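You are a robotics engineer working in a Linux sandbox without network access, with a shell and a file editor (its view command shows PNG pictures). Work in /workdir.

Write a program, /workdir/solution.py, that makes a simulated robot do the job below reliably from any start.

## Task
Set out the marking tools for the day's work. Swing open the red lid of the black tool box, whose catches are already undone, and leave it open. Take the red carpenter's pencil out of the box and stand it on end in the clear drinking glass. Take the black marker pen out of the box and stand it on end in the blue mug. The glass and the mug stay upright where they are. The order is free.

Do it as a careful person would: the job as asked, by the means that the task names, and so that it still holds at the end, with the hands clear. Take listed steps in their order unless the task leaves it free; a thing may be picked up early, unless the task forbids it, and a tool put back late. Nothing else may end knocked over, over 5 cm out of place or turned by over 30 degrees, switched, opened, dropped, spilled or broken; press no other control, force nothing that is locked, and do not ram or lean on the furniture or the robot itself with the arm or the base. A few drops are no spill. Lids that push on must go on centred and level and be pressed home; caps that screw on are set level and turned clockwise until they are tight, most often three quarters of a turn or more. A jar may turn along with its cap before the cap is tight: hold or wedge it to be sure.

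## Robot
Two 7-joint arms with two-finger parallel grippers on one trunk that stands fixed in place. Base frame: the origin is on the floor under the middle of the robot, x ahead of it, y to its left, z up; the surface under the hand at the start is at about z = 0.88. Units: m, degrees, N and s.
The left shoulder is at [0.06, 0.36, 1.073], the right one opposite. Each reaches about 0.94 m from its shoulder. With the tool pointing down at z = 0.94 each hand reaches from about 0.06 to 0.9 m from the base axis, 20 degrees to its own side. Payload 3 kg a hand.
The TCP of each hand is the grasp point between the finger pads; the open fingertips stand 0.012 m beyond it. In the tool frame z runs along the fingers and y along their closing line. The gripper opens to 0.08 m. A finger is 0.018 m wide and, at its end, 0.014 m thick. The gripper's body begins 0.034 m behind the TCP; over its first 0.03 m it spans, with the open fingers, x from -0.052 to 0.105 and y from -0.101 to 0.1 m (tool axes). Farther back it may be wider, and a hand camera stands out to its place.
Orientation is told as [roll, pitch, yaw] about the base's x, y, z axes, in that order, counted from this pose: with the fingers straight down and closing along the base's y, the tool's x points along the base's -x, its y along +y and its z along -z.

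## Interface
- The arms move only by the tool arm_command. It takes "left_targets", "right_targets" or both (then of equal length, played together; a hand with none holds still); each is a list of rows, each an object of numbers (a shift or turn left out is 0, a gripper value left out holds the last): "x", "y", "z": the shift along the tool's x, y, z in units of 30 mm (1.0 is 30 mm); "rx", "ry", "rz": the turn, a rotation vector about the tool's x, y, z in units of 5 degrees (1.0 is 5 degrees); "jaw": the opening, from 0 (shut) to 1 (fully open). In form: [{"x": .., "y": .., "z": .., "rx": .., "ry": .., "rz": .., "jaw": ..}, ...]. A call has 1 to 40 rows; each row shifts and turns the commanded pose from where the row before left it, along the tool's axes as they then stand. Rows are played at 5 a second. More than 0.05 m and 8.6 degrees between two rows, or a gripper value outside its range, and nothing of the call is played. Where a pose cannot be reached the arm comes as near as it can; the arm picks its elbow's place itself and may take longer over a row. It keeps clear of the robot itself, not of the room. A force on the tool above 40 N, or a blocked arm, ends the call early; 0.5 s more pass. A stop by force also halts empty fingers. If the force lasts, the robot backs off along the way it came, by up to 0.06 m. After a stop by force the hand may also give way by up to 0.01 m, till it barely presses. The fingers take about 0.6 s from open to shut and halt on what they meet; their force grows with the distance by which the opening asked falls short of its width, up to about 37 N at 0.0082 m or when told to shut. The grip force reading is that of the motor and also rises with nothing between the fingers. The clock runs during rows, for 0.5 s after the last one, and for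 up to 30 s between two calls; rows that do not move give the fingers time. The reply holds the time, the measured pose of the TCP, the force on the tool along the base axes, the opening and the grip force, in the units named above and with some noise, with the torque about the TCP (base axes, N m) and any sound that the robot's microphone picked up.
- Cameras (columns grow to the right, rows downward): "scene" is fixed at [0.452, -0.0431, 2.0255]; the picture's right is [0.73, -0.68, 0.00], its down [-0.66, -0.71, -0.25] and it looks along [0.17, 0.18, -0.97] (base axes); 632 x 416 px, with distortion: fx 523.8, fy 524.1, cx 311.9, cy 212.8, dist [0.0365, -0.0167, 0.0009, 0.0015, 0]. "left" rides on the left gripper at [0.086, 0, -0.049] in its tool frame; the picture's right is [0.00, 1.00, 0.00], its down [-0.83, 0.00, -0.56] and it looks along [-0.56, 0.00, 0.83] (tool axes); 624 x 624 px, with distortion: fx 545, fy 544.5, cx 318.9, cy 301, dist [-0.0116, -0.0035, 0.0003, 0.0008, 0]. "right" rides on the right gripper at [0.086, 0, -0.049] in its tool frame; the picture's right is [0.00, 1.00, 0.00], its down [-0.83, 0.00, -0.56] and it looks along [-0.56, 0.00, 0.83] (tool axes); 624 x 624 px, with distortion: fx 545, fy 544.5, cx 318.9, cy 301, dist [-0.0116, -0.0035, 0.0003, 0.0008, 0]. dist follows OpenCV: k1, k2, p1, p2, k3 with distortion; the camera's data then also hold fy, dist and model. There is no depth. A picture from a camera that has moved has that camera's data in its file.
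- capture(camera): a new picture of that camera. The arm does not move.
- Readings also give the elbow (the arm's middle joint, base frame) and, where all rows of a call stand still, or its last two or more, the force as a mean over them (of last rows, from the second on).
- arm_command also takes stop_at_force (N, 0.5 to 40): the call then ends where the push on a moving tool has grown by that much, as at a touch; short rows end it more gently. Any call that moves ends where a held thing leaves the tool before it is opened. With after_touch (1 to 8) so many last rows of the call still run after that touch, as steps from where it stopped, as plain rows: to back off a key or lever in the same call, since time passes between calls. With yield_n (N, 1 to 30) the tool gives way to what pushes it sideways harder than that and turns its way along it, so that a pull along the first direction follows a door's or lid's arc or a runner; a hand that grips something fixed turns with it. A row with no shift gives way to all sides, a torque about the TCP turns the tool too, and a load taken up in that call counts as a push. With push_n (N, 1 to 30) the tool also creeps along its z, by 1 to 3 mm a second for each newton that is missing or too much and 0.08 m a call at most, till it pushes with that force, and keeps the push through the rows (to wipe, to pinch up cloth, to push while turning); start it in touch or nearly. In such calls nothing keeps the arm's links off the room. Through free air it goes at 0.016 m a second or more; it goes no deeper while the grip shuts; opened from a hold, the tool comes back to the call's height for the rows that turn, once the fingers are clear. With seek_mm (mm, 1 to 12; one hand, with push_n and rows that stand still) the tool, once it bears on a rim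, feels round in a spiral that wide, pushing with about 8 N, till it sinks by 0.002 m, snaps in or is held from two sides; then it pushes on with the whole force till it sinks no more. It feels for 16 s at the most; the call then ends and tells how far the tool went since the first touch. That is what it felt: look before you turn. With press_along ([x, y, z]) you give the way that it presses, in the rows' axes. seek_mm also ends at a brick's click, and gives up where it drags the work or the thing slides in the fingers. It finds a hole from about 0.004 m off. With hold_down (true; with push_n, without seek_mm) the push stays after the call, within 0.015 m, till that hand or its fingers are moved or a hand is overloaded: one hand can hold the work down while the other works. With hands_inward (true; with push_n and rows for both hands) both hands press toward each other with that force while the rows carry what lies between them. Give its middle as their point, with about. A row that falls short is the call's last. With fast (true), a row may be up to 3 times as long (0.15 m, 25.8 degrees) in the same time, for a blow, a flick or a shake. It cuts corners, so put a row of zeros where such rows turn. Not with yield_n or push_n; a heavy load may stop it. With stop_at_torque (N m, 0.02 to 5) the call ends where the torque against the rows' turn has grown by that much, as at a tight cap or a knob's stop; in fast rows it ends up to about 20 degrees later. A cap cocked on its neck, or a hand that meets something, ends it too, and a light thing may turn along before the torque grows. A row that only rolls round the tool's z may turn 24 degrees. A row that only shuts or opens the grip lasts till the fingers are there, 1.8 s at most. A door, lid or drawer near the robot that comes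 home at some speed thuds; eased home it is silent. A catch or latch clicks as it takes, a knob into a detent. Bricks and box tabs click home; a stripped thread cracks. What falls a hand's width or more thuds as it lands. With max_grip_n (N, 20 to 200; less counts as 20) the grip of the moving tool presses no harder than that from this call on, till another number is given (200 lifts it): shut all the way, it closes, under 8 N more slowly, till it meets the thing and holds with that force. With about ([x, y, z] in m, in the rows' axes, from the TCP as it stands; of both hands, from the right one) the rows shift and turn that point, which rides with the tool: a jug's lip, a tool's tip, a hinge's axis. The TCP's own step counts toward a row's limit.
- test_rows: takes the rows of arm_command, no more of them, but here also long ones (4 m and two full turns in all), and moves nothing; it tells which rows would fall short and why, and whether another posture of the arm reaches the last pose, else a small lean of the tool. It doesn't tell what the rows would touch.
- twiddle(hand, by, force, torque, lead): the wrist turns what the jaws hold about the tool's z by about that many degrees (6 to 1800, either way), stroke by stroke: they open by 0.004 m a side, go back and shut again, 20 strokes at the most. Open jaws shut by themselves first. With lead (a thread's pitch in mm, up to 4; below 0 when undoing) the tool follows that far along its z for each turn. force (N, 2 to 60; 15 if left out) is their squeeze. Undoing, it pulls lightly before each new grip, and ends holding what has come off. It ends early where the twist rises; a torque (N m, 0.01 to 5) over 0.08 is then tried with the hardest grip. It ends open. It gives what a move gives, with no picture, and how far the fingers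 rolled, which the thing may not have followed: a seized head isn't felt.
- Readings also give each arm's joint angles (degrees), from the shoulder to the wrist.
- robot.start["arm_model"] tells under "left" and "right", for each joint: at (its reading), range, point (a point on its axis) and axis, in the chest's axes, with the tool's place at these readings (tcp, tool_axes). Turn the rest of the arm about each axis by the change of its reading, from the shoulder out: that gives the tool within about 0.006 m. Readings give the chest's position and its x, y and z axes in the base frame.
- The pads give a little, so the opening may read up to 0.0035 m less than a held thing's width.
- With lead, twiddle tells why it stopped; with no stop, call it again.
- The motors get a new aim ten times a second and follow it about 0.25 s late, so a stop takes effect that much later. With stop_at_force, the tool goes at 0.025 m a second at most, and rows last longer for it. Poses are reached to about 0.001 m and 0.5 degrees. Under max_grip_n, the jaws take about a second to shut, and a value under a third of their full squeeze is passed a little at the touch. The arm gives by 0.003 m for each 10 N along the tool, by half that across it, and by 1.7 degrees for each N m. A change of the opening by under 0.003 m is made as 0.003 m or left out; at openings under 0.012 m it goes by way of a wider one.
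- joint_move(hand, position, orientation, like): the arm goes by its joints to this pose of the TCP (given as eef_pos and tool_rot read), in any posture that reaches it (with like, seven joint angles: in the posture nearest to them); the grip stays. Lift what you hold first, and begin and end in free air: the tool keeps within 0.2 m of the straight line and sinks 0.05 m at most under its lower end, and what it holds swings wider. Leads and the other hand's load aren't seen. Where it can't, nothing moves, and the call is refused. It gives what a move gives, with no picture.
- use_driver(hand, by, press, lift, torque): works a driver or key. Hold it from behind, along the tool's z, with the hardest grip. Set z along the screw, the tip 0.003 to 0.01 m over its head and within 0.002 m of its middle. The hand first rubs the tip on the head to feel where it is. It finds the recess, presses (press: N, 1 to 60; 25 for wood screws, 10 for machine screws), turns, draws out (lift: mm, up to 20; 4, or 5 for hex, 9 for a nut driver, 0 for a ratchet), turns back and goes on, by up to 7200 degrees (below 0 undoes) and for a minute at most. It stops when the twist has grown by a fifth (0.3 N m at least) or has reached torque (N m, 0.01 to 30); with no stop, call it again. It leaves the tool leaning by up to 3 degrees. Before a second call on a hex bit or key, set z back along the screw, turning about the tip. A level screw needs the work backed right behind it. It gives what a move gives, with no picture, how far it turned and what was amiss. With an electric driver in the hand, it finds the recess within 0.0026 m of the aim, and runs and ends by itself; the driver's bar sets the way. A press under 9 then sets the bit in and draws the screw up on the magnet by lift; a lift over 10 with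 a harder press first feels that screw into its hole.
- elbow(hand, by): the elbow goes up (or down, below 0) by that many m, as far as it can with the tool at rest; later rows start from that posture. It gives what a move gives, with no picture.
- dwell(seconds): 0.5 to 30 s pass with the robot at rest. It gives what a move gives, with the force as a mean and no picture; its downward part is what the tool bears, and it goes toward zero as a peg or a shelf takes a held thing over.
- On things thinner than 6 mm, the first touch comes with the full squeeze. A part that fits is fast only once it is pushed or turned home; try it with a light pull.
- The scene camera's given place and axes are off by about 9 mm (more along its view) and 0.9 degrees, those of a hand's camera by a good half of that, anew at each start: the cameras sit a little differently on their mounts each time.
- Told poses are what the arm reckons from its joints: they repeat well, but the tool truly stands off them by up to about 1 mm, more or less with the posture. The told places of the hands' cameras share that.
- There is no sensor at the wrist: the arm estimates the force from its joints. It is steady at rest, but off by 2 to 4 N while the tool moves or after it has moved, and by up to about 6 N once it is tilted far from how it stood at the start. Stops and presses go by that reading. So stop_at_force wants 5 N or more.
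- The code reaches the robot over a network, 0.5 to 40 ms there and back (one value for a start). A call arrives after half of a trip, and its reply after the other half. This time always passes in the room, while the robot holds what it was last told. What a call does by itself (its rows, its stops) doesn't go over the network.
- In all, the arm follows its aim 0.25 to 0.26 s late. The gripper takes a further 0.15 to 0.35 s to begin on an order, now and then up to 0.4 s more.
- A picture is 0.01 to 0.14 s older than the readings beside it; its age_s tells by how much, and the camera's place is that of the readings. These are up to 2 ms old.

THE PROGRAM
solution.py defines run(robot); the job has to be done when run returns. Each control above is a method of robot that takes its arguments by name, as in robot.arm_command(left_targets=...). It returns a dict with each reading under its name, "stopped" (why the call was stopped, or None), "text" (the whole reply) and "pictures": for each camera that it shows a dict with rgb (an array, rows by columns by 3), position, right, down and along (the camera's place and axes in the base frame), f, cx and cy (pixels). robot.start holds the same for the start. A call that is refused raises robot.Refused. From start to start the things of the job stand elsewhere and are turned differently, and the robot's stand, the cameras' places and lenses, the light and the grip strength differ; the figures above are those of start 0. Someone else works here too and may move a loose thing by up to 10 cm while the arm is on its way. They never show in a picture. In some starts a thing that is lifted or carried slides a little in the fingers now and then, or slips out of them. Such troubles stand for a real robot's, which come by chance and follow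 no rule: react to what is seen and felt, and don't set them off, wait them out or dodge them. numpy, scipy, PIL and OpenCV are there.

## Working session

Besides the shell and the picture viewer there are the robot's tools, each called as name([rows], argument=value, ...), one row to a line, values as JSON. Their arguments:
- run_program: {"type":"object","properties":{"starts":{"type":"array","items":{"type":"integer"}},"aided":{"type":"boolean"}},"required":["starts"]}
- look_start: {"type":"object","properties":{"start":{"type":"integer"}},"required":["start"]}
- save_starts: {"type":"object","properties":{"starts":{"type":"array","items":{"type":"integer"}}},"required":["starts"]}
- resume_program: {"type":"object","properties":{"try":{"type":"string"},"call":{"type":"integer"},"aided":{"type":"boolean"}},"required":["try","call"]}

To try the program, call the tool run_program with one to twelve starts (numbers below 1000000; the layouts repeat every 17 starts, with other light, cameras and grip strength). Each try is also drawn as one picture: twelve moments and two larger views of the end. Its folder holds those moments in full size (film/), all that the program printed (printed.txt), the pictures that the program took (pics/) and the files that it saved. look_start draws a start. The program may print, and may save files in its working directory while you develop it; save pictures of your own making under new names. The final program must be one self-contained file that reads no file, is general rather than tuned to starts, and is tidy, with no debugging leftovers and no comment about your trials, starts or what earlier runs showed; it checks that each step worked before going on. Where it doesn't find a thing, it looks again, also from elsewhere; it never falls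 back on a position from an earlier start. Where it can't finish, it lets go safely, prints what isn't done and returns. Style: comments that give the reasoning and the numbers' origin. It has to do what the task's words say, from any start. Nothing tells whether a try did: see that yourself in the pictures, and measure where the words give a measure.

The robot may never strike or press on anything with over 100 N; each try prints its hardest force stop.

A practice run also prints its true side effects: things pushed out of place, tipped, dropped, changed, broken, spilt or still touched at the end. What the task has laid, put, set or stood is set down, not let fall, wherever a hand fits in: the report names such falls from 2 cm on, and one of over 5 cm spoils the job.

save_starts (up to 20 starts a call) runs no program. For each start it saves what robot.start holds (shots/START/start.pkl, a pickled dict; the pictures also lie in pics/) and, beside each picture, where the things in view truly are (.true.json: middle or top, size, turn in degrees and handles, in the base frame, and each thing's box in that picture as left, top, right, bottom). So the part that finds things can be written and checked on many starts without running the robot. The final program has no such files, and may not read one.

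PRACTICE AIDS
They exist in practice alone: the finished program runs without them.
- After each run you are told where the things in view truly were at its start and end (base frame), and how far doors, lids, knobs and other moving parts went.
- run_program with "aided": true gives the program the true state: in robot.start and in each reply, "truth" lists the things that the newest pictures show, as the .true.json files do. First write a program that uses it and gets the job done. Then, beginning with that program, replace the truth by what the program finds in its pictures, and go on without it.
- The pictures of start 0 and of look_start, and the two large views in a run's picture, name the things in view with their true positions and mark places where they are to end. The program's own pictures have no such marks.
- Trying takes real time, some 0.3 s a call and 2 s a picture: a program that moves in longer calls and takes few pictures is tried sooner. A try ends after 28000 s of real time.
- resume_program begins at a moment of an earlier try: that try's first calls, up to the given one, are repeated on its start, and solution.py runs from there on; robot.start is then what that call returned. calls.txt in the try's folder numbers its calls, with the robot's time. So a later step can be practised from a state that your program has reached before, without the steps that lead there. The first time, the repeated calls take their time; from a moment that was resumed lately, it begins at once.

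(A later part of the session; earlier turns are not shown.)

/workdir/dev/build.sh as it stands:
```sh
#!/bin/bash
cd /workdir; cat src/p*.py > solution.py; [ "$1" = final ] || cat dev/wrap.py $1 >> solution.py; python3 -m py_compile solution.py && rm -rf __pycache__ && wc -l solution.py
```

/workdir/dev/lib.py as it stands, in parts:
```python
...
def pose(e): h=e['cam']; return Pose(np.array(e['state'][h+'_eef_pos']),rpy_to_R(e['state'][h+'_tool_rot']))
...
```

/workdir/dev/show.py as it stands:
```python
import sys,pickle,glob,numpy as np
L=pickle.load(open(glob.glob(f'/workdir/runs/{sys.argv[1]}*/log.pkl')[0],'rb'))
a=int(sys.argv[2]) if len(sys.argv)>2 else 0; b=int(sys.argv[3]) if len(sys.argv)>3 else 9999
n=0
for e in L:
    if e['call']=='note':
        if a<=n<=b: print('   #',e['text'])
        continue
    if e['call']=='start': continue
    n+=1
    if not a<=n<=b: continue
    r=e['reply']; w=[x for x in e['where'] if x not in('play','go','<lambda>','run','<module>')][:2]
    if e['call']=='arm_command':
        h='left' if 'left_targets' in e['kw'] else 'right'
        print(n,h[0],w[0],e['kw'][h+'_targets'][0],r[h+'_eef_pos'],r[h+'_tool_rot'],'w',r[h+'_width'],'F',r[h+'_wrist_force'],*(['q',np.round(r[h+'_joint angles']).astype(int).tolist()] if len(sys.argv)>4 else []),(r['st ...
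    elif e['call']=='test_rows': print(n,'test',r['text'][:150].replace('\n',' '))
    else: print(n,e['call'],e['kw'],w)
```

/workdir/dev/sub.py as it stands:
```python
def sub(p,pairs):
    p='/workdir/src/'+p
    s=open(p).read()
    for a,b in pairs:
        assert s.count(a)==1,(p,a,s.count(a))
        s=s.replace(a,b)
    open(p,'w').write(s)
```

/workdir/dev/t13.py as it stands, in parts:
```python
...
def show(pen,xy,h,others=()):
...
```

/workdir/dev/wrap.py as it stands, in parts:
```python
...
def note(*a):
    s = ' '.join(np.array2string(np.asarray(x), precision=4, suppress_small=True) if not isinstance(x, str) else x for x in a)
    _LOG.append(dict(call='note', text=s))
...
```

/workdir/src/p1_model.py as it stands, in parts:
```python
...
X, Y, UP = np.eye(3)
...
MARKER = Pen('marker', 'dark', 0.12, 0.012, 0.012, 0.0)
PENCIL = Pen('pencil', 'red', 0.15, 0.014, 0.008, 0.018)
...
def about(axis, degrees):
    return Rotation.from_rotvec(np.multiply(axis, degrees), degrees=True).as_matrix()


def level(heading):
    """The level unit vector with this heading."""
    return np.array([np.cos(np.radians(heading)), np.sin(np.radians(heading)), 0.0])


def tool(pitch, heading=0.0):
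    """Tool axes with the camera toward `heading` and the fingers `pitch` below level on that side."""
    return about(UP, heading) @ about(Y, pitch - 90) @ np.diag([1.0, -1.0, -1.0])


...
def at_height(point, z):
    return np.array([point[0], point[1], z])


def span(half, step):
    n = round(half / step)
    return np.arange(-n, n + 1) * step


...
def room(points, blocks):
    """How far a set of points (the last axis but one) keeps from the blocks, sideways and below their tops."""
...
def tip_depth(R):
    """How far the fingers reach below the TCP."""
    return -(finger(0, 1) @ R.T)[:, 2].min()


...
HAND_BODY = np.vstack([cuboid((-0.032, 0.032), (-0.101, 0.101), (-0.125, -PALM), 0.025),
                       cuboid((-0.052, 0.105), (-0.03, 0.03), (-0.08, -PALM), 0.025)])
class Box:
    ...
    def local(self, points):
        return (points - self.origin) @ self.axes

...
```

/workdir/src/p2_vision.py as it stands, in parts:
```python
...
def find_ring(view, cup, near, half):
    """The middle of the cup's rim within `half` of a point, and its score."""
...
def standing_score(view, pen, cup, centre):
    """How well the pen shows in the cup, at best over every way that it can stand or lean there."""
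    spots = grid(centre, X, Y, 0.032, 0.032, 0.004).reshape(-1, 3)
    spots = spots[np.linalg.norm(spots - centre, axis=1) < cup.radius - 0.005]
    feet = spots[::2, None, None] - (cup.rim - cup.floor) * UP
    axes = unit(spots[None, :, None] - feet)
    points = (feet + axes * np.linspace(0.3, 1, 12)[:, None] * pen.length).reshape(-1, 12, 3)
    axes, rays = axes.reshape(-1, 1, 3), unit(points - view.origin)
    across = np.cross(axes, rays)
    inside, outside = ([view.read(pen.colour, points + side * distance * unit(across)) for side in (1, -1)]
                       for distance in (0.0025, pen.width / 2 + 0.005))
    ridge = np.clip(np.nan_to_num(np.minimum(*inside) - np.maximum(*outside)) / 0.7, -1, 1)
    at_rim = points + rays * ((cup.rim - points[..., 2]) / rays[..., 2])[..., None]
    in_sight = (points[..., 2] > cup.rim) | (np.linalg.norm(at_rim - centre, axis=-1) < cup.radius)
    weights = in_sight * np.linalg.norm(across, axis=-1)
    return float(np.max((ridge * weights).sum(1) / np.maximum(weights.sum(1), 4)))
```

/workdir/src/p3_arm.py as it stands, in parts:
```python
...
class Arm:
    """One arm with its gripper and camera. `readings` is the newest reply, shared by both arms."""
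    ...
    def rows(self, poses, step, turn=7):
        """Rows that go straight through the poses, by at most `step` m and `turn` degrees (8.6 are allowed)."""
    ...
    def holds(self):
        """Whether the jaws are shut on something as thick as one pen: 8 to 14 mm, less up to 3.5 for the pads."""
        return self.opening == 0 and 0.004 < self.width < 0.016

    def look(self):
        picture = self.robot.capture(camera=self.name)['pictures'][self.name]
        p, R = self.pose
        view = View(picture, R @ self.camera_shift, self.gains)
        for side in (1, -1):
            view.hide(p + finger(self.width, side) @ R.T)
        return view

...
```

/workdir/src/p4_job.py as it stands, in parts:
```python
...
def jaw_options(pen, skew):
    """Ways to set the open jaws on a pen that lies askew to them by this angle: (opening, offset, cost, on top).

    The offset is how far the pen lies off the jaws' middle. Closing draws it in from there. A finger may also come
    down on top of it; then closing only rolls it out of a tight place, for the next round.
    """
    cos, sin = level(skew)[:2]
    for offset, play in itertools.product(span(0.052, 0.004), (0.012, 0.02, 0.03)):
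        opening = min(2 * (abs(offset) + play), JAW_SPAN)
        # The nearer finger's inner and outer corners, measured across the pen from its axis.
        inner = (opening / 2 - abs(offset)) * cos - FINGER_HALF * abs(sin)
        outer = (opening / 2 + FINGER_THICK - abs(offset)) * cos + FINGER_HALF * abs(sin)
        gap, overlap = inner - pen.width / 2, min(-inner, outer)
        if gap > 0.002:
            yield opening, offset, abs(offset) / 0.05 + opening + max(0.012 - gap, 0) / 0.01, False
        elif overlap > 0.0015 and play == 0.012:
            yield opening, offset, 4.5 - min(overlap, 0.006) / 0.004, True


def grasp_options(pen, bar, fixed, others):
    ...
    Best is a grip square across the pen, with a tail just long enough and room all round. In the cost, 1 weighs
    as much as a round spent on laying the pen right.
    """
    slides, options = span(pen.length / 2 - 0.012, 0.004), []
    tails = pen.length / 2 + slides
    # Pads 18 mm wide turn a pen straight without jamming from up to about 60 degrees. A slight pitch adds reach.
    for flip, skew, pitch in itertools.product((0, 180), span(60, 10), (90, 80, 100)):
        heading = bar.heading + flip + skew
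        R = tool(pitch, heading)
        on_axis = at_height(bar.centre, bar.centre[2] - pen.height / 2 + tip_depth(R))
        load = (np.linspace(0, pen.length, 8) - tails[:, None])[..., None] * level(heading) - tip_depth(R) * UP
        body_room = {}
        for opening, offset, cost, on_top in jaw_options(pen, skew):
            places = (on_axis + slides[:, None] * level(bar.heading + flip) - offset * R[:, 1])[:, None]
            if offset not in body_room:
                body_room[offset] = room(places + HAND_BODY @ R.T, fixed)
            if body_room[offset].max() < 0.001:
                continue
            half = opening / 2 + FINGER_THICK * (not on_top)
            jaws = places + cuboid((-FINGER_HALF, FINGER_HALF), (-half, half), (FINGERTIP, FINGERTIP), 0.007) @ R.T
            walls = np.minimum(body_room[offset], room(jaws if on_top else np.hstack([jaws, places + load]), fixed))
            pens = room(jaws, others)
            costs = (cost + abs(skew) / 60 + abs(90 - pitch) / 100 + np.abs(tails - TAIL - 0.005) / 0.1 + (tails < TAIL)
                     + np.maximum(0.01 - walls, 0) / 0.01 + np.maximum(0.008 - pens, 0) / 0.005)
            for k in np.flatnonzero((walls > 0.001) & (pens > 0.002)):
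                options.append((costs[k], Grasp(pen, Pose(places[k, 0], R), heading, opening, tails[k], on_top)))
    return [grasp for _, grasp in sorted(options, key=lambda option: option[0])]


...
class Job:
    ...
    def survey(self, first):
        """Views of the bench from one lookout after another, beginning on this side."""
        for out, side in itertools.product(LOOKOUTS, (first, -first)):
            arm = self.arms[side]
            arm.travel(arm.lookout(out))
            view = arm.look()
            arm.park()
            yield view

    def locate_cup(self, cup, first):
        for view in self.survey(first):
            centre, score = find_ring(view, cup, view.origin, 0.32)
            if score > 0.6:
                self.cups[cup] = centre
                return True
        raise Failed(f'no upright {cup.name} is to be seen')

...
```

```bash
cd /workdir/dev; python3 - <<'E'
from sub import sub
sub('p2_vision.py',[
("np.maximum(weights.sum(1), 4)","np.maximum(weights.sum(1), 6)"),
])
sub('p4_job.py',[
("span(0.052, 0.004), (0.012","span(0.056, 0.004), (0.012"),
("elif overlap > 0.0015 and play == 0.012:","elif overlap > 0.004 - pen.width / 2 and play == 0.012:"),
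('''        R = tool(pitch, heading)
        on_axis = at_height(bar.centre, bar.centre[2] - pen.height / 2 + tip_depth(R))
        load = (np.linspace(0, pen.length, 8) - tails[:, None])[..., None] * level(heading) - tip_depth(R) * UP
        body_room = {}
        for opening, offset, cost, on_top in jaw_options(pen, skew):
            places = (on_axis + slides[:, None] * level(bar.heading + flip) - offset * R[:, 1])[:, None]
            if offset not in body_room:
                body_room[offset] = room(places + HAND_BODY @ R.T, fixed)
            if body_room[offset].max() < 0.001:
                continue
''','''        even = tool(pitch, heading)
        on_axis = at_height(bar.centre, bar.centre[2] - pen.height / 2 + tip_depth(even))
        load = (np.linspace(0, pen.length, 8) - tails[:, None])[..., None] * level(heading) - tip_depth(even) * UP
        body_room = {}
        for opening, offset, cost, on_top in jaw_options(pen, skew):
            # A finger on top of the pen may stand higher than the other one. That leans the body off the wall.
            R = even @ about(X, -np.sign(offset) * np.degrees((pen.height - 0.003) / 0.1)) if on_top else even
            places = (on_axis + slides[:, None] * level(bar.heading + flip) - offset * even[:, 1])[:, None]
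            if (offset, on_top) not in body_room:
                body_room[offset, on_top] = room(places + HAND_BODY @ R.T, fixed)
            walls = body_room[offset, on_top]
            if walls.max() < 0.001:
                continue
'''),
("walls = np.minimum(body_room[offset], room(","walls = np.minimum(walls, room("),
("""            view = arm.look()
            centre, score = find_ring(view, cup, self.cups[cup], 0.03)
            if score > 0.5 and standing_score(view, pen, cup, centre) > 0.8:
""","""            if standing_score(arm.look(), pen, cup, self.cups[cup]) > 0.55:
"""),
("""            if score > 0.6:
                self.cups[cup] = centre""","""            if score > 0.45:
                self.cups[cup] = centre"""),
])
E
cat >> t13.py <<'E'
for y in(.146,.149,.152): show(MARKER,(0.01,y),0,P); show(PENCIL,(0.01,-y),0)
E
python3 t13.py | tail -18; ./build.sh
```

```text
pencil 0.075 493 [ 0.  0. 16.] -45 1.3s
pencil 0.11 165 [ 0. 24. 16.] 45 1.3s
pencil 0.02 1 [-730.  -50. -880.] 30 1.9s
marker 0.06 1399 [-20.   4.  16.] 0 1.7s
marker 0.1 79 [ 0. 16. 16.] -45 1.7s
marker 0.016 1577 [-36.   4.  16.] 0 1.7s
marker (0.01, 0.146) 0 148 3.6s
    [10. 94. 16.] head 180 pitch 85 open 0.08 off 51 tail 60
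    [10.  94.  17.4] head 180 pitch 79 open 0.08 off 51 tail 60
pencil (0.01, -0.146) 0 126 4.7s
    [ 26. -94.  16.] head 180 pitch 87 open 0.08 off -52 tail 59
    [ -6.  -94.   17.4] head 0 pitch 80 open 0.08 off 51 tail 59
marker (0.01, 0.149) 0 0 3.4s
pencil (0.01, -0.149) 0 50 4.3s
    [ 26. -93.  16.] head 180 pitch 87 open 0.08 off -56 tail 59
    [ -6.  -93.   17.4] head 0 pitch 80 open 0.08 off 55 tail 59
marker (0.01, 0.152) 0 0 3.2s
pencil (0.01, -0.152) 0 0 4.4s
1043 solution.py
```

```bash
cd /workdir/dev; python3 - <<'E'
from sub import sub
sub('p4_job.py',[
("overlap > 0.004 - pen.width / 2","overlap > 0.0035 - pen.width / 2"),
("            if walls.max() < 0.001:\n","            if not walls.any():\n"),
("(walls > 0.001) & (pens > 0.002)","(walls > 0) & (pens > 0.002)"),
])
E
python3 t13.py | tail -18 | grep -v "^  .*pitch 79"; ./build.sh
```

```text
marker 0.1 79 [ 0. 16. 16.] -45 1.2s
marker 0.016 1577 [-36.   4.  16.] 0 1.3s
marker (0.01, 0.146) 0 204 3.5s
    [10. 94. 16.] head 180 pitch 85 open 0.08 off 51 tail 60
pencil (0.01, -0.146) 0 168 4.9s
    [ 26. -94.  16.] head 180 pitch 87 open 0.08 off -52 tail 59
    [ -6.  -94.   17.4] head 0 pitch 80 open 0.08 off 51 tail 59
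marker (0.01, 0.149) 0 122 3.9s
    [10. 97. 16.] head 180 pitch 85 open 0.08 off 51 tail 60
pencil (0.01, -0.149) 0 52 4.7s
    [ 26. -93.  16.] head 180 pitch 87 open 0.08 off -56 tail 59
    [ -6.  -93.   17.4] head 0 pitch 80 open 0.08 off 55 tail 59
marker (0.01, 0.152) 0 47 3.6s
    [10. 96. 16.] head 180 pitch 85 open 0.08 off 55 tail 60
pencil (0.01, -0.152) 0 0 4.9s
1043 solution.py
```

run_program(starts=[35,46,47,43], aided=true)

```text
start 35: the program ran to its end; ended at 239 s after 117 calls; force stops 0; side effects: none; picture: runs/017_start35/film.png
truly, at the start (base frame, m): tool box lid middle [0.727, 0.05, 1.044], turned to -0.0 degrees (shut 0.0, open 105.0); tumbler middle [0.691, 0.548, 0.926], turned 8.0 degrees; mug middle [0.684, -0.451, 0.927], turned 45.0 degrees; left tool box catch middle [0.602, 0.162, 0.96], turned to 100.0 degrees (shut 0.0, open 100.0)
truly, at the end (base frame, m): tool box lid middle [0.902, 0.055, 1.099], turned to 105.0 degrees (shut 0.0, open 105.0); carpenter pencil middle [0.686, 0.544, 0.967], turned -80.0 degrees; tumbler middle [0.691, 0.548, 0.926], turned 8.0 degrees; marker pen middle [0.672, -0.467, 0.947], turned 90.0 degrees; mug middle [0.684, -0.451, 0.927], turned 45.0 degrees; left tool box catch middle [0.602, 0.167, 0.96], turned to 100.0 degrees (shut 0.0, open 100.0); bench drill chuck middle [0.9, -0.367, 1.096], turned to -0.0 degrees (shut 0.0, open 360.0)
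truly, parts that move: tool box lid turns from 0 (shut) to 105 (open) degrees: -0 at the start, -0 to 105 on the way, 105 at the end; left tool box catch turns from 0 (shut) to 100 (open) degrees: 100 at the start, 100 to 100 on the way, 100 at the end; bench drill chuck turns from 0 (shut) to 360 (open) degrees: -0 at the start, -0 to -0 on the way, -0 at the end; right tool box catch turns from 0 (shut) to 100 (open) degrees: 100 at the start, 100 to 100 on the way, 100 at the end; dowel slides from 0 (shut) to 14 (open) mm: 0 at the start, 0 to 0 on the way, 0 at the end; first old screw head turns from 0 (shut) to 360 (open) degrees: 0 at the start, 0 to 0 on the way, 0 at the end; bench drill direction switch slides from -4 (shut) to 4 (open) mm: 4 at the start, 4 to 4 on the way, 4 at the end; bench drill trigger slides from 0 (shut) to 7 (open) mm: -0 at the start, -0 to -0 on the way, -0 at the end
The lid is open and both pens stand in their cups.

start 46: the program ran to its end; ended at 243 s after 118 calls; force stops 0; side effects: none; picture: runs/017_start46/film.png
truly, at the start (base frame, m): tool box lid middle [0.777, 0.1, 1.044], turned to -0.0 degrees (shut 0.0, open 105.0); tumbler middle [0.698, 0.493, 0.926], turned 114.0 degrees; mug middle [0.681, -0.292, 0.927], turned -91.0 degrees; left tool box catch middle [0.652, 0.212, 0.96], turned to 100.0 degrees (shut 0.0, open 100.0)
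truly, at the end (base frame, m): tool box lid middle [0.953, 0.105, 1.099], turned to 105.0 degrees (shut 0.0, open 105.0); carpenter pencil middle [0.694, 0.493, 0.967], turned 68.0 degrees; tumbler middle [0.698, 0.493, 0.926], turned 114.0 degrees; marker pen middle [0.682, -0.276, 0.947], turned -180.0 degrees; mug middle [0.681, -0.292, 0.927], turned -91.0 degrees; left tool box catch middle [0.652, 0.216, 0.96], turned to 100.0 degrees (shut 0.0, open 100.0)
truly, parts that move: tool box lid turns from 0 (shut) to 105 (open) degrees: -0 at the start, -0 to 105 on the way, 105 at the end; left tool box catch turns from 0 (shut) to 100 (open) degrees: 100 at the start, 100 to 100 on the way, 100 at the end; right tool box catch turns from 0 (shut) to 100 (open) degrees: 100 at the start, 100 to 100 on the way, 100 at the end; dowel slides from 0 (shut) to 14 (open) mm: 0 at the start, 0 to 0 on the way, 0 at the end; cam lock turns from 0 (shut) to 180 (open) degrees: 0 at the start, 0 to 0 on the way, 0 at the end; bench drill chuck turns from 0 (shut) to 360 (open) degrees: -0 at the start, -0 to -0 on the way, -0 at the end; bench drill trigger slides from 0 (shut) to 7 (open) mm: -0 at the start, -0 to -0 on the way, -0 at the end; first old screw head turns from 0 (shut) to 360 (open) degrees: 0 at the start, 0 to 0 on the way, 0 at the end
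The lid is open and both pens stand in their cups.

start 47: the program ran to its end; ended at 237 s after 117 calls; force stops 0; side effects: none; picture: runs/017_start47/film.png
truly, at the start (base frame, m): tool box lid middle [0.777, 0.0, 1.044], turned to -0.0 degrees (shut 0.0, open 105.0); tumbler middle [0.655, 0.514, 0.926], turned 161.0 degrees; mug middle [0.708, -0.277, 0.927], turned -158.0 degrees
truly, at the end (base frame, m): tool box lid middle [0.953, 0.006, 1.099], turned to 105.0 degrees (shut 0.0, open 105.0); carpenter pencil middle [0.653, 0.511, 0.967], turned 90.0 degrees; tumbler middle [0.655, 0.514, 0.926], turned 161.0 degrees; marker pen middle [0.727, -0.268, 0.947], turned 175.0 degrees; mug middle [0.708, -0.277, 0.927], turned -158.0 degrees
truly, parts that move: tool box lid turns from 0 (shut) to 105 (open) degrees: -0 at the start, -0 to 105 on the way, 105 at the end; left tool box catch turns from 0 (shut) to 100 (open) degrees: 100 at the start, 100 to 100 on the way, 100 at the end; right tool box catch turns from 0 (shut) to 100 (open) degrees: 100 at the start, 100 to 100 on the way, 100 at the end; dowel slides from 0 (shut) to 14 (open) mm: 0 at the start, 0 to 0 on the way, 0 at the end; bench drill chuck turns from 0 (shut) to 360 (open) degrees: -0 at the start, -0 to -0 on the way, -0 at the end; bench drill direction switch slides from -4 (shut) to 4 (open) mm: 4 at the start, 4 to 4 on the way, 4 at the end; first old screw head turns from 0 (shut) to 360 (open) degrees: 0 at the start, 0 to 0 on the way, 0 at the end; bench impact driver chuck turns from 0 (shut) to 360 (open) degrees: -0 at the start, -0 to -0 on the way, -0 at the end
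The lid is open and both pens stand in their cups.

start 43: the program ran to its end; ended at 237 s after 117 calls; force stops 0; side effects: none; picture: runs/017_start43/film.png
truly, at the start (base frame, m): tool box lid middle [0.727, 0.05, 1.044], turned to -0.0 degrees (shut 0.0, open 105.0); tumbler middle [0.571, 0.34, 0.926], turned 135.0 degrees; mug middle [0.727, -0.397, 0.927], turned -120.0 degrees; right tool box catch middle [0.602, -0.062, 0.96], turned to 100.0 degrees (shut 0.0, open 100.0)
truly, at the end (base frame, m): tool box lid middle [0.903, 0.057, 1.099], turned to 105.0 degrees (shut 0.0, open 105.0); carpenter pencil middle [0.566, 0.339, 0.967], turned 130.0 degrees; tumbler middle [0.571, 0.34, 0.926], turned 135.0 degrees; marker pen middle [0.738, -0.384, 0.947], turned -146.0 degrees; mug middle [0.727, -0.397, 0.927], turned -120.0 degrees; left tool box catch middle [0.603, 0.168, 0.96], turned to 100.0 degrees (shut 0.0, open 100.0); bench drill chuck middle [0.9, -0.367, 1.096], turned to -0.0 degrees (shut 0.0, open 360.0)
truly, parts that move: tool box lid turns from 0 (shut) to 105 (open) degrees: -0 at the start, -0 to 105 on the way, 105 at the end; right tool box catch turns from 0 (shut) to 100 (open) degrees: 100 at the start, 100 to 100 on the way, 100 at the end; left tool box catch turns from 0 (shut) to 100 (open) degrees: 100 at the start, 100 to 100 on the way, 100 at the end; bench drill chuck turns from 0 (shut) to 360 (open) degrees: -0 at the start, -0 to -0 on the way, -0 at the end; dowel slides from 0 (shut) to 14 (open) mm: 0 at the start, 0 to 0 on the way, 0 at the end; first old screw head turns from 0 (shut) to 360 (open) degrees: 0 at the start, 0 to 0 on the way, 0 at the end; bench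 drill direction switch slides from -4 (shut) to 4 (open) mm: 4 at the start, 4 to 4 on the way, 4 at the end; bench drill trigger slides from 0 (shut) to 7 (open) mm: -0 at the start, -0 to -0 on the way, -0 at the end
The lid is open and both pens stand in their cups.
```

```bash
cd /workdir/dev; cat > drop.py <<'E'

# dev: let each pen fall once at a random moment of its carry
_rng = np.random.default_rng()
_play = Arm.play; _state = dict(left=None)
def _dropping(self, rows, **options):
    other = [a for a in _state['job'].arms.values() if a is not self][0]
    if _state['left'] is not None and self.holds() and not other.holds() and 'x' in rows[0]:
        if _state['left'] < len(rows):
            k = _state['left']; _state['left'] = None
            if k: _play(self, rows[:k], **options)
            note('PRINT DROP', self.name, _state['job'].box.local(self.pose.p))
            _play(self, [{'jaw': 0.4}]); _play(self, [{'jaw': 0.0}])
            return 'stopped: the held thing left the tool (injected)'
        _state['left'] -= len(rows)
    return _play(self, rows, **options)
Arm.play = _dropping
_set_out = Job.set_out; _seen = set()
def _arming(self, pen, cup):
    if pen not in _seen:
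        _seen.add(pen); _state['left'] = int(_rng.integers(3, 62))
    return _set_out(self, pen, cup)
Job.set_out = _arming
_init = Job.__init__
def _init2(self, robot): _init(self, robot); _state['job'] = self
Job.__init__ = _init2
E
python3 show.py 017_start35 40 72 | grep -v '#\|test\|capture' | cut -c1-60; ./build.sh dev/drop.py
```

```text
40 l set_down 13 [0.718, 0.11, 0.8963] [-0.2, 0.2, 179.8] w 
41 l set_down 1 [0.7176, 0.1096, 0.8975] [-0.2, 0.2, 179.8] 
42 l grip 1 [0.7177, 0.1096, 0.8975] [-0.2, 0.2, 179.8] w 0.
43 l lift 10 [0.718, 0.1092, 1.0369] [-0.2, 0.2, 179.8] w 0.
44 l hand_over 27 [0.6726, 0.0505, 1.13] [-0.2, -45.2, -89.7
45 r grip 1 [0.5299, -0.3601, 1.3301] [-0.1, 40.0, 180.0] w 
46 joint_move {'hand': 'right', 'position': [0.6728081812208
47 r hand_over 7 [0.6713, -0.0179, 1.1898] [44.8, 0.0, 0.0] 
48 r ease 5 [0.6738, 0.0131, 1.1569] [44.8, 0.0, 0.0] w 0.03
49 r grip 1 [0.674, 0.0132, 1.1566] [44.8, 0.0, 0.0] w 0.011
50 l grip 1 [0.6726, 0.0505, 1.1302] [-0.1, -45.2, -89.9] w 
51 l hand_over 4 [0.6721, 0.0925, 1.1724] [-0.1, -45.2, -89.
52 l park 2 [0.6726, 0.0924, 1.2062] [-0.1, -45.2, -89.9] w 
53 joint_move {'hand': 'left', 'position': [0.53, 0.36, 1.33
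55 r stand 24 [0.6721, -0.4641, 1.1482] [-0.2, -0.1, 0.0] w 
58 r ease 4 [0.6736, -0.4661, 1.1086] [0.3, 0.0, 0.0] w 0.01
61 r ease 10 [0.6736, -0.467, 1.017] [-0.2, -0.1, 0.0] w 0.0
63 r set_down 21 [0.6738, -0.4671, 0.9939] [-0.2, -0.1, 0.0]
64 r set_down 1 [0.6737, -0.467, 0.9948] [-0.2, -0.1, 0.0] w
65 r grip 1 [0.6737, -0.467, 0.9948] [-0.2, -0.1, 0.0] w 0.0
66 r release 6 [0.6735, -0.467, 1.0544] [-0.2, -0.1, 0.0] w 
68 r sees_standing 5 [0.572, -0.467, 1.1473] [0.1, 0.2, 0.0]
70 r park 3 [0.5716, -0.4667, 1.2062] [0.1, 0.2, 0.1] w 0.03
71 joint_move {'hand': 'right', 'position': [0.53, -0.36, 1.
72 joint_move {'hand': 'left', 'position': [0.53, 0.36, 1.33
1068 solution.py
```

run_program(starts=[50,51,52,53,54,55], aided=true)

```text
start 50: the program ran to its end; ended at 301 s after 141 calls; force stops 0; side effects: none; picture: runs/018_start50/film.png
truly, at the start (base frame, m): tool box lid middle [0.727, -0.05, 1.044], turned to -0.0 degrees (shut 0.0, open 105.0); tumbler middle [0.602, 0.401, 0.926], turned 109.0 degrees; mug middle [0.553, -0.378, 0.927], turned 136.0 degrees; left tool box catch middle [0.602, 0.062, 0.96], turned to 100.0 degrees (shut 0.0, open 100.0)
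truly, at the end (base frame, m): tool box lid middle [0.902, -0.052, 1.099], turned to 105.0 degrees (shut 0.0, open 105.0); tumbler middle [0.602, 0.401, 0.926], turned 110.0 degrees; marker pen middle [0.57, -0.393, 0.947], turned 13.0 degrees; mug middle [0.553, -0.378, 0.927], turned 136.0 degrees; right tool box catch middle [0.602, -0.165, 0.96], turned to 100.0 degrees (shut 0.0, open 100.0)
truly, parts that move: tool box lid turns from 0 (shut) to 105 (open) degrees: -0 at the start, -0 to 105 on the way, 105 at the end; left tool box catch turns from 0 (shut) to 100 (open) degrees: 100 at the start, 100 to 100 on the way, 100 at the end; right tool box catch turns from 0 (shut) to 100 (open) degrees: 100 at the start, 100 to 100 on the way, 100 at the end; bench drill chuck turns from 0 (shut) to 360 (open) degrees: -0 at the start, -0 to -0 on the way, -0 at the end; first old screw head turns from 0 (shut) to 360 (open) degrees: 0 at the start, 0 to 0 on the way, 0 at the end; second old screw head turns from 0 (shut) to 360 (open) degrees: -0 at the start, -0 to -0 on the way, -0 at the end; dowel slides from 0 (shut) to 14 (open) mm: 0 at the start, 0 to 0 on the way, 0 at the end; bench drill trigger slides from 0 (shut) to 7 (open) mm: -0 at the start, -0 to -0 on the way, -0 at the end
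the lid isn't where it was seen before
the left arm was stopped: the held thing left the tool (injected)
the left arm was stopped: the held thing left the tool (injected)
The lid is open and both pens stand in their cups.

start 51: the program ran to its end; ended at 1559 s after 664 calls; force stops 0; side effects: marker was dropped, not set down; pencil was dropped, not set down; picture: runs/018_start51/film.png
truly, at the start (base frame, m): tool box lid middle [0.727, 0.1, 1.044], turned to -0.0 degrees (shut 0.0, open 105.0); tumbler middle [0.6, 0.432, 0.926], turned 143.0 degrees; mug middle [0.639, -0.284, 0.927], turned 168.0 degrees; left tool box catch middle [0.602, 0.212, 0.96], turned to 100.0 degrees (shut 0.0, open 100.0)
truly, at the end (base frame, m): tool box lid middle [0.902, 0.107, 1.099], turned to 105.0 degrees (shut 0.0, open 105.0); carpenter pencil middle [0.718, 0.126, 0.888], turned 98.0 degrees; tumbler middle [0.6, 0.432, 0.926], turned 143.0 degrees; marker pen middle [0.716, -0.206, 0.886], turned 1.0 degrees; mug middle [0.639, -0.284, 0.927], turned 168.0 degrees; left tool box catch middle [0.603, 0.219, 0.96], turned to 100.0 degrees (shut 0.0, open 100.0); bench drill chuck middle [0.9, -0.317, 1.096], turned to -0.0 degrees (shut 0.0, open 360.0); bench drill middle [0.869, -0.401, 1.032], turned 70.0 degrees
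truly, parts that move: tool box lid turns from 0 (shut) to 105 (open) degrees: -0 at the start, -0 to 105 on the way, 105 at the end; left tool box catch turns from 0 (shut) to 100 (open) degrees: 100 at the start, 100 to 100 on the way, 100 at the end; bench drill direction switch slides from -4 (shut) to 4 (open) mm: 4 at the start, 4 to 4 on the way, 4 at the end; bench drill chuck turns from 0 (shut) to 360 (open) degrees: -0 at the start, -0 to -0 on the way, -0 at the end; bench drill trigger slides from 0 (shut) to 7 (open) mm: -0 at the start, -0 to -0 on the way, -0 at the end; right tool box catch turns from 0 (shut) to 100 (open) degrees: 100 at the start, 100 to 100 on the way, 100 at the end; dowel slides from 0 (shut) to 14 (open) mm: 0 at the start, 0 to 0 on the way, 0 at the end; first old screw head turns from 0 (shut) to 360 (open) degrees: 0 at the start, 0 to 0 on the way, 0 at the end
the right arm was stopped: the held thing left the tool (injected)
the left hand finds no place with room enough
the left hand finds no place with room enough
the fingers came up without the marker
the left hand finds no place with room enough
the left hand finds no place with room enough
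the fingers came up without the marker
the left hand finds no place with room enough
the left hand finds no place with room enough
the left hand finds no place with room enough
the left hand finds no place with room enough
the left hand finds no place with room enough
the left arm was stopped: the held thing left the tool (injected)
the right hand finds no place with room enough
the fingers came up without the pencil
the right hand finds no place with room enough
the fingers came up without the pencil
the right hand finds no place with room enough
the fingers came up without the pencil
the right hand finds no place with room enough
the fingers came up without the pencil
the right hand finds no place with room enough
the fingers came up without the pencil
the right hand finds no place with room enough
the fingers came up without the pencil
the fingers came up without the pencil
the fingers came up without the pencil
the fingers came up without the pencil
Not done: the marker is not in the mug; the pencil is not in the glass

start 52: the program ran to its end; ended at 1341 s after 322 calls; force stops 0; side effects: pencil was dropped, not set down; picture: runs/018_start52/film.png
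truly, at the start (base frame, m): tool box lid middle [0.727, 0.05, 1.044], turned to -0.0 degrees (shut 0.0, open 105.0); tumbler middle [0.691, 0.548, 0.926], turned 8.0 degrees; mug middle [0.684, -0.451, 0.927], turned 45.0 degrees; right tool box catch middle [0.602, -0.062, 0.96], turned to 100.0 degrees (shut 0.0, open 100.0)
truly, at the end (base frame, m): tool box lid middle [0.902, 0.054, 1.099], turned to 105.0 degrees (shut 0.0, open 105.0); carpenter pencil middle [0.649, 0.066, 0.891], turned 93.0 degrees; tumbler middle [0.691, 0.548, 0.926], turned 8.0 degrees; marker pen middle [0.671, -0.466, 0.947], turned 90.0 degrees; mug middle [0.684, -0.451, 0.927], turned 45.0 degrees; left tool box catch middle [0.601, 0.165, 0.96], turned to 100.0 degrees (shut 0.0, open 100.0); bench drill chuck middle [0.9, -0.367, 1.096], turned to -0.0 degrees (shut 0.0, open 360.0)
truly, parts that move: tool box lid turns from 0 (shut) to 105 (open) degrees: -0 at the start, -0 to 105 on the way, 105 at the end; right tool box catch turns from 0 (shut) to 100 (open) degrees: 100 at the start, 100 to 100 on the way, 100 at the end; left tool box catch turns from 0 (shut) to 100 (open) degrees: 100 at the start, 100 to 100 on the way, 100 at the end; bench drill chuck turns from 0 (shut) to 360 (open) degrees: -0 at the start, -0 to -0 on the way, -0 at the end; dowel slides from 0 (shut) to 14 (open) mm: 0 at the start, 0 to 0 on the way, 0 at the end; first old screw head turns from 0 (shut) to 360 (open) degrees: 0 at the start, 0 to 0 on the way, 0 at the end; bench drill direction switch slides from -4 (shut) to 4 (open) mm: 4 at the start, 4 to 4 on the way, 4 at the end; bench drill trigger slides from 0 (shut) to 7 (open) mm: -0 at the start, -0 to -0 on the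 way, -0 at the end
the fingers came up without the marker
the left arm was stopped: the held thing left the tool (injected)
the right arm was stopped: the held thing left the tool (injected)
the pencil is not to be seen in any place where a hand can take it
the pencil is not to be seen in any place where a hand can take it
the pencil is not to be seen in any place where a hand can take it
the pencil is not to be seen in any place where a hand can take it
the pencil is not to be seen in any place where a hand can take it
the pencil is not to be seen in any place where a hand can take it
the pencil is not to be seen in any place where a hand can take it
the pencil is not to be seen in any place where a hand can take it
the pencil is not to be seen in any place where a hand can take it
Not done: the pencil is not in the glass

start 53: the program ran to its end; ended at 1556 s after 401 calls; force stops 0; side effects: pencil was dropped, not set down; picture: runs/018_start53/film.png
truly, at the start (base frame, m): tool box lid middle [0.727, 0.05, 1.044], turned to -0.0 degrees (shut 0.0, open 105.0); tumbler middle [0.567, 0.582, 0.926], turned 64.0 degrees; mug middle [0.692, -0.323, 0.927], turned 35.0 degrees; left tool box catch middle [0.602, 0.162, 0.96], turned to 100.0 degrees (shut 0.0, open 100.0)
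truly, at the end (base frame, m): tool box lid middle [0.902, 0.055, 1.099], turned to 105.0 degrees (shut 0.0, open 105.0); carpenter pencil middle [0.661, 0.15, 0.888], turned -89.0 degrees; tumbler middle [0.567, 0.582, 0.926], turned 64.0 degrees; marker pen middle [0.68, -0.333, 0.947], turned 71.0 degrees; mug middle [0.692, -0.323, 0.927], turned 35.0 degrees; left tool box catch middle [0.602, 0.167, 0.96], turned to 100.0 degrees (shut 0.0, open 100.0); bench drill chuck middle [0.9, -0.367, 1.096], turned to -0.0 degrees (shut 0.0, open 360.0)
truly, parts that move: tool box lid turns from 0 (shut) to 105 (open) degrees: -0 at the start, -0 to 105 on the way, 105 at the end; left tool box catch turns from 0 (shut) to 100 (open) degrees: 100 at the start, 100 to 100 on the way, 100 at the end; bench drill chuck turns from 0 (shut) to 360 (open) degrees: -0 at the start, -0 to -0 on the way, -0 at the end; right tool box catch turns from 0 (shut) to 100 (open) degrees: 100 at the start, 100 to 100 on the way, 100 at the end; dowel slides from 0 (shut) to 14 (open) mm: 0 at the start, 0 to 0 on the way, 0 at the end; first old screw head turns from 0 (shut) to 360 (open) degrees: 0 at the start, 0 to 0 on the way, 0 at the end; bench drill direction switch slides from -4 (shut) to 4 (open) mm: 4 at the start, 4 to 4 on the way, 4 at the end; bench drill trigger slides from 0 (shut) to 7 (open) mm: -0 at the start, -0 to -0 on the way, -0 at the end
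the left arm was stopped: the held thing left the tool (injected)
the left arm was stopped: the held thing left the tool (injected)
the right hand finds no place with room enough
the pencil is not to be seen in any place where a hand can take it
the right hand finds no place with room enough
the pencil is not to be seen in any place where a hand can take it
the right hand finds no place with room enough
the pencil is not to be seen in any place where a hand can take it
the right hand finds no place with room enough
the pencil is not to be seen in any place where a hand can take it
the right hand finds no place with room enough
the pencil is not to be seen in any place where a hand can take it
the right hand finds no place with room enough
the pencil is not to be seen in any place where a hand can take it
the right hand finds no place with room enough
the pencil is not to be seen in any place where a hand can take it
the right hand finds no place with room enough
the pencil is not to be seen in any place where a hand can take it
the right hand finds no place with room enough
the pencil is not to be seen in any place where a hand can take it
Not done: the pencil is not in the glass

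start 54: the program ran to its end; ended at 892 s after 345 calls; force stops 0; side effects: none; picture: runs/018_start54/film.png
truly, at the start (base frame, m): tool box lid middle [0.727, 0.0, 1.044], turned to -0.0 degrees (shut 0.0, open 105.0); tumbler middle [0.525, 0.164, 0.926], turned 143.0 degrees; mug middle [0.717, -0.476, 0.927], turned -45.0 degrees
truly, at the end (base frame, m): tool box lid middle [0.892, -0.006, 1.099], turned to 105.0 degrees (shut 0.0, open 105.0); carpenter pencil middle [0.524, 0.162, 0.967], turned 0.0 degrees; tumbler middle [0.525, 0.164, 0.926], turned 143.0 degrees; marker pen middle [0.706, -0.46, 0.947], turned 0.0 degrees; mug middle [0.717, -0.476, 0.927], turned -44.0 degrees; left tool box catch middle [0.599, 0.131, 0.973], turned to 66.8 degrees (shut 0.0, open 100.0); bench drill chuck middle [0.9, -0.417, 1.096], turned to -0.0 degrees (shut 0.0, open 360.0); bench drill direction switch middle [0.868, -0.494, 1.067], slid to 0.004 (shut -0.004, open 0.004)
truly, parts that move: tool box lid turns from 0 (shut) to 105 (open) degrees: -0 at the start, -0 to 105 on the way, 105 at the end; bench drill chuck turns from 0 (shut) to 360 (open) degrees: -0 at the start, -0 to -0 on the way, -0 at the end; bench drill direction switch slides from -4 (shut) to 4 (open) mm: 4 at the start, 4 to 4 on the way, 4 at the end; right tool box catch turns from 0 (shut) to 100 (open) degrees: 100 at the start, 100 to 100 on the way, 100 at the end; left tool box catch turns from 0 (shut) to 100 (open) degrees: 100 at the start, 66.8 to 100 on the way, 66.8 at the end; first old screw head turns from 0 (shut) to 360 (open) degrees: 0 at the start, 0 to 0 on the way, 0 at the end; dowel slides from 0 (shut) to 14 (open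) mm: 0 at the start, 0 to 0 on the way, 0 at the end; cam lock turns from 0 (shut) to 180 (open) degrees: 0 at the start, 0 to 0 on the way, 0 at the end
the fingers came up without the marker
the fingers came up without the marker
the fingers came up without the marker
the fingers came up without the marker
the fingers came up without the marker
the fingers came up without the marker
the left arm was stopped: the held thing left the tool (injected)
the left arm was stopped: the held thing left the tool (injected)
the fingers came up without the pencil
the fingers came up without the pencil
The lid is open and both pens stand in their cups.

start 55: the program ran to its end; ended at 393 s after 211 calls; force stops 0; side effects: none; picture: runs/018_start55/film.png
truly, at the start (base frame, m): tool box lid middle [0.777, 0.05, 1.044], turned to -0.0 degrees (shut 0.0, open 105.0); tumbler middle [0.634, 0.505, 0.926], turned -56.0 degrees; mug middle [0.755, -0.366, 0.927], turned -97.0 degrees
truly, at the end (base frame, m): tool box lid middle [0.953, 0.049, 1.099], turned to 105.0 degrees (shut 0.0, open 105.0); carpenter pencil middle [0.634, 0.504, 0.967], turned 0.0 degrees; tumbler middle [0.634, 0.505, 0.926], turned -56.0 degrees; marker pen middle [0.758, -0.349, 0.947], turned -135.0 degrees; mug middle [0.755, -0.366, 0.927], turned -97.0 degrees; left tool box catch middle [0.654, 0.163, 0.96], turned to 100.0 degrees (shut 0.0, open 100.0)
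truly, parts that move: tool box lid turns from 0 (shut) to 105 (open) degrees: -0 at the start, -0 to 105 on the way, 105 at the end; left tool box catch turns from 0 (shut) to 100 (open) degrees: 100 at the start, 100 to 100 on the way, 100 at the end; right tool box catch turns from 0 (shut) to 100 (open) degrees: 100 at the start, 100 to 100 on the way, 100 at the end; dowel slides from 0 (shut) to 14 (open) mm: 0 at the start, 0 to 0 on the way, 0 at the end; bench drill chuck turns from 0 (shut) to 360 (open) degrees: -0 at the start, -0 to -0 on the way, -0 at the end; bench drill direction switch slides from -4 (shut) to 4 (open) mm: 4 at the start, 4 to 4 on the way, 4 at the end; bench drill trigger slides from 0 (shut) to 7 (open) mm: -0 at the start, -0 to -0 on the way, -0 at the end; first old screw head turns from 0 (shut) to 360 (open) degrees: 0 at the start, 0 to 0 on the way, 0 at the end
the fingers came up without the marker
the left arm was stopped: the held thing left the tool (injected)
the right arm fell short of its pose
the right arm was stopped: the held thing left the tool (injected)
The lid is open and both pens stand in their cups.
```

```bash
cd /workdir/dev; python3 rep.py 018_start5[045] 'PRINT|grasp|fit_box fit_lid|standing' | sed 's/ #/\n#/g' | cut -c1-170
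```

```text
018_start50 M off 4 z [0.887, 1.007] tilt 90 P off 3 z [0.892, 1.042] tilt 90
#fit_box fit_lid red [ 0.7321 -0.0512 0.121 ] 0.83
#fit_box fit_lid red [ 0.7301 -0.0452 -0.0964] 0.48
#PRINT the lid isn't where it was seen before
#fit_box fit_lid red [ 0.7321 -0.0511 0.0927] 0.83
#fit_box fit_lid red [ 0.7301 -0.0465 -0.0451] 0.6
#grasp left tcp [-0.0107 0.0501 0.0174] head -0.3483 skew 0. pitch 80 open 0.04 off 0. tail 0.06
#PRINT DROP left [-0.0598 0.0451 0.2635] 
    56 _dropping MOVE M [-61.  43. 255.]->[16. 30. 10.] yaw -152.0->37.0 tilt 157
#PRINT the left arm was stopped: the held thing left the tool (injected)
#grasp left tcp [0.0161 0.0294 0.016 ] head 206.125 skew 170. pitch 90 open 0.04 off 0. tail 0.06
#standing_score sees_standing 0.69
#grasp right tcp [-0.0219 -0.0522 0.016 ] head 0.2624 skew 0. pitch 90 open 0.04 off -0. tail 0.059
#PRINT DROP left [-0.1316 0.4505 0.3155] 
    132 _dropping MOVE P [-129.  453.  251.]->[-130.  453.   87.] yaw -17.0->174.0 tilt 90
#PRINT the left arm was stopped: the held thing left the tool (injected)
#standing_score sees_standing 0.68
#PRINT The lid is open and both pens stand in their cups.
018_start54 M off 4 z [0.887, 1.007] tilt 90 P off 2 z [0.892, 1.042] tilt 90
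#fit_box fit_lid red [ 0.7321 -0.0039 -0.2774] 0.79
#fit_box fit_lid red [ 0.7315 0.0018 -0.5741] 0.66
#grasp left tcp [-0.0156 0.0491 0.016 ] head 0.3659 skew 0. pitch 90 open 0.04 off -0. tail 0.056 
    39 _dropping MOVE M [-10.  46.  10.]->[ -1. 129.  10.] yaw -180.0->175.0 tilt 23
#PRINT the fingers came up without the marker
#grasp left tcp [-0.0112 0.0847 0.0174] head -4.7408 skew 0. pitch 79 open 0.08 off -0.0471 tail 0.056 
    60 _dropping MOVE M [ -1. 129.  10.]->[ -2. 116.  10.] yaw 175.0->175.0 tilt 113
#PRINT the fingers came up without the marker
#grasp left tcp [-0.0106 0.0904 0.016 ] head -5.8014 skew 0. pitch 90 open 0.08 off -0.028 tail 0.056
#PRINT the fingers came up without the marker
#grasp left tcp [-0.0102 0.0905 0.016 ] head -5.7434 skew 0. pitch 90 open 0.08 off -0.028 tail 0.056
#PRINT the fingers came up without the marker
#grasp left tcp [-0.0102 0.0902 0.016 ] head -5.7526 skew 0. pitch 90 open 0.08 off -0.028 tail 0.056
#PRINT the fingers came up without the marker
#grasp left tcp [-0.0102 0.0902 0.016 ] head -6.0799 skew 0. pitch 90 open 0.08 off -0.028 tail 0.056
#PRINT the fingers came up without the marker
#grasp left tcp [-0.0102 0.0902 0.016 ] head -6.1929 skew 0. pitch 90 open 0.08 off -0.028 tail 0.056
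#PRINT DROP left [-0.0602 0.0202 0.2593] 
    153 _dropping MOVE M [-52.  23. 251.]->[ 5. 24. 10.] yaw -138.0->-12.0 tilt 67
#PRINT the left arm was stopped: the held thing left the tool (injected)
#grasp left tcp [-0.0026 0.0217 0.0174] head -2.6581 skew 10. pitch 80 open 0.04 off 0.0007 tail 0.056
#standing_score sees_standing 0.72
#grasp right tcp [-0.0207 -0.0482 0.016 ] head -1.2312 skew 0. pitch 90 open 0.04 off 0. tail 0.059 
    217 _dropping SLIDE P right [18.3 -0.1  9.3]->[18.   0.4 16.1] tilt 7 
    223 _dropping SLIDE P right [18.  -0.1 16.3]->[18.6 -0.7 13.5] tilt 46
#PRINT DROP left [-0.1559 0.1142 0.302 ] 
    230 _dropping MOVE P [-152.   96.  238.]->[-139.   62.   56.] yaw 89.0->76.0 tilt 43 
    231 _dropping MOVE P [-139.   62.   56.]->[-144.   56.   49.] yaw 76.0->58.0 tilt 38
#PRINT the left arm was stopped: the held thing left the tool (injected)
#standing_score sees_standing 0.03
#standing_score sees_standing 0.08
#grasp right tcp [-0.2166 0.0303 0.012 ] head 237.1057 skew 180. pitch 87 open 0.08 off -0.0475 tail 0.135
#PRINT the fingers came up without the pencil
#grasp right tcp [-0.2169 0.0253 0.012 ] head 238.1968 skew 180. pitch 87 open 0.08 off -0.0475 tail 0.135
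#PRINT the fingers came up without the pencil
#grasp right tcp [-0.209 0.0118 0.0134] head 244.6874 skew 190. pitch 80 open 0.08 off -0.0391 tail 0.139 
    314 _dropping SLIDE P right [-63.  -17.  -26.3]->[-75.7  -2.2  23.5] tilt 2 
    314 _dropping MOVE box [ 4. -1. 61.]->[-10.   8.  61.] yaw -91.0->-95.0 tilt 0
#standing_score sees_standing 1.
#PRINT The lid is open and both pens stand in their cups.
018_start55 M off 2 z [0.887, 1.007] tilt 90 P off 1 z [0.892, 1.042] tilt 90
#fit_box fit_lid red [ 0.7831 0.0497 -0.164 ] 0.88
#fit_box fit_lid red [ 0.7805 0.0528 -0.1681] 0.96
#grasp left tcp [-0.0163 0.0498 0.016 ] head -0.3835 skew 0. pitch 90 open 0.04 off 0. tail 0.056 
    39 _dropping MOVE M [-9. 48. 10.]->[ -1. 125.  10.] yaw 180.0->-166.0 tilt 67
#PRINT the fingers came up without the marker
#grasp left tcp [-0.0418 0.0908 0.016 ] head 4.697 skew -10. pitch 90 open 0.08 off -0.0309 tail 0.02
#PRINT DROP left [-0.0268 0.0002 0.0909] 
    67 _dropping MOVE M [22. -3. 82.]->[22. -3. 10.] yaw 179.0->179.0 tilt 67
#PRINT the left arm was stopped: the held thing left the tool (injected)
#grasp left tcp [ 0.0223 -0.0012 0.0174] head 177.6974 skew 180. pitch 80 open 0.04 off 0. tail 0.056
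#standing_score sees_standing 0.84
#grasp right tcp [-0.0213 -0.0482 0.016 ] head -0.317 skew 0. pitch 90 open 0.04 off -0. tail 0.059
#PRINT the right arm fell short of its pose
#PRINT DROP right [-0.0558 -0.0449 0.2316] 
    161 _dropping MOVE P [-39. -46. 222.]->[-36. -48.  60.] yaw 179.0->179.0 tilt 46 
    162 _dropping MOVE P [-36. -48.  60.]->[ -3. -48.   8.] yaw 179.0->177.0 tilt 0
#PRINT the right arm was stopped: the held thing left the tool (injected)
#grasp right tcp [-0.0197 -0.0457 0.0174] head -3.2009 skew 0. pitch 80 open 0.04 off -0. tail 0.059
#standing_score sees_standing 1.
#PRINT The lid is open and both pens stand in their cups.
```

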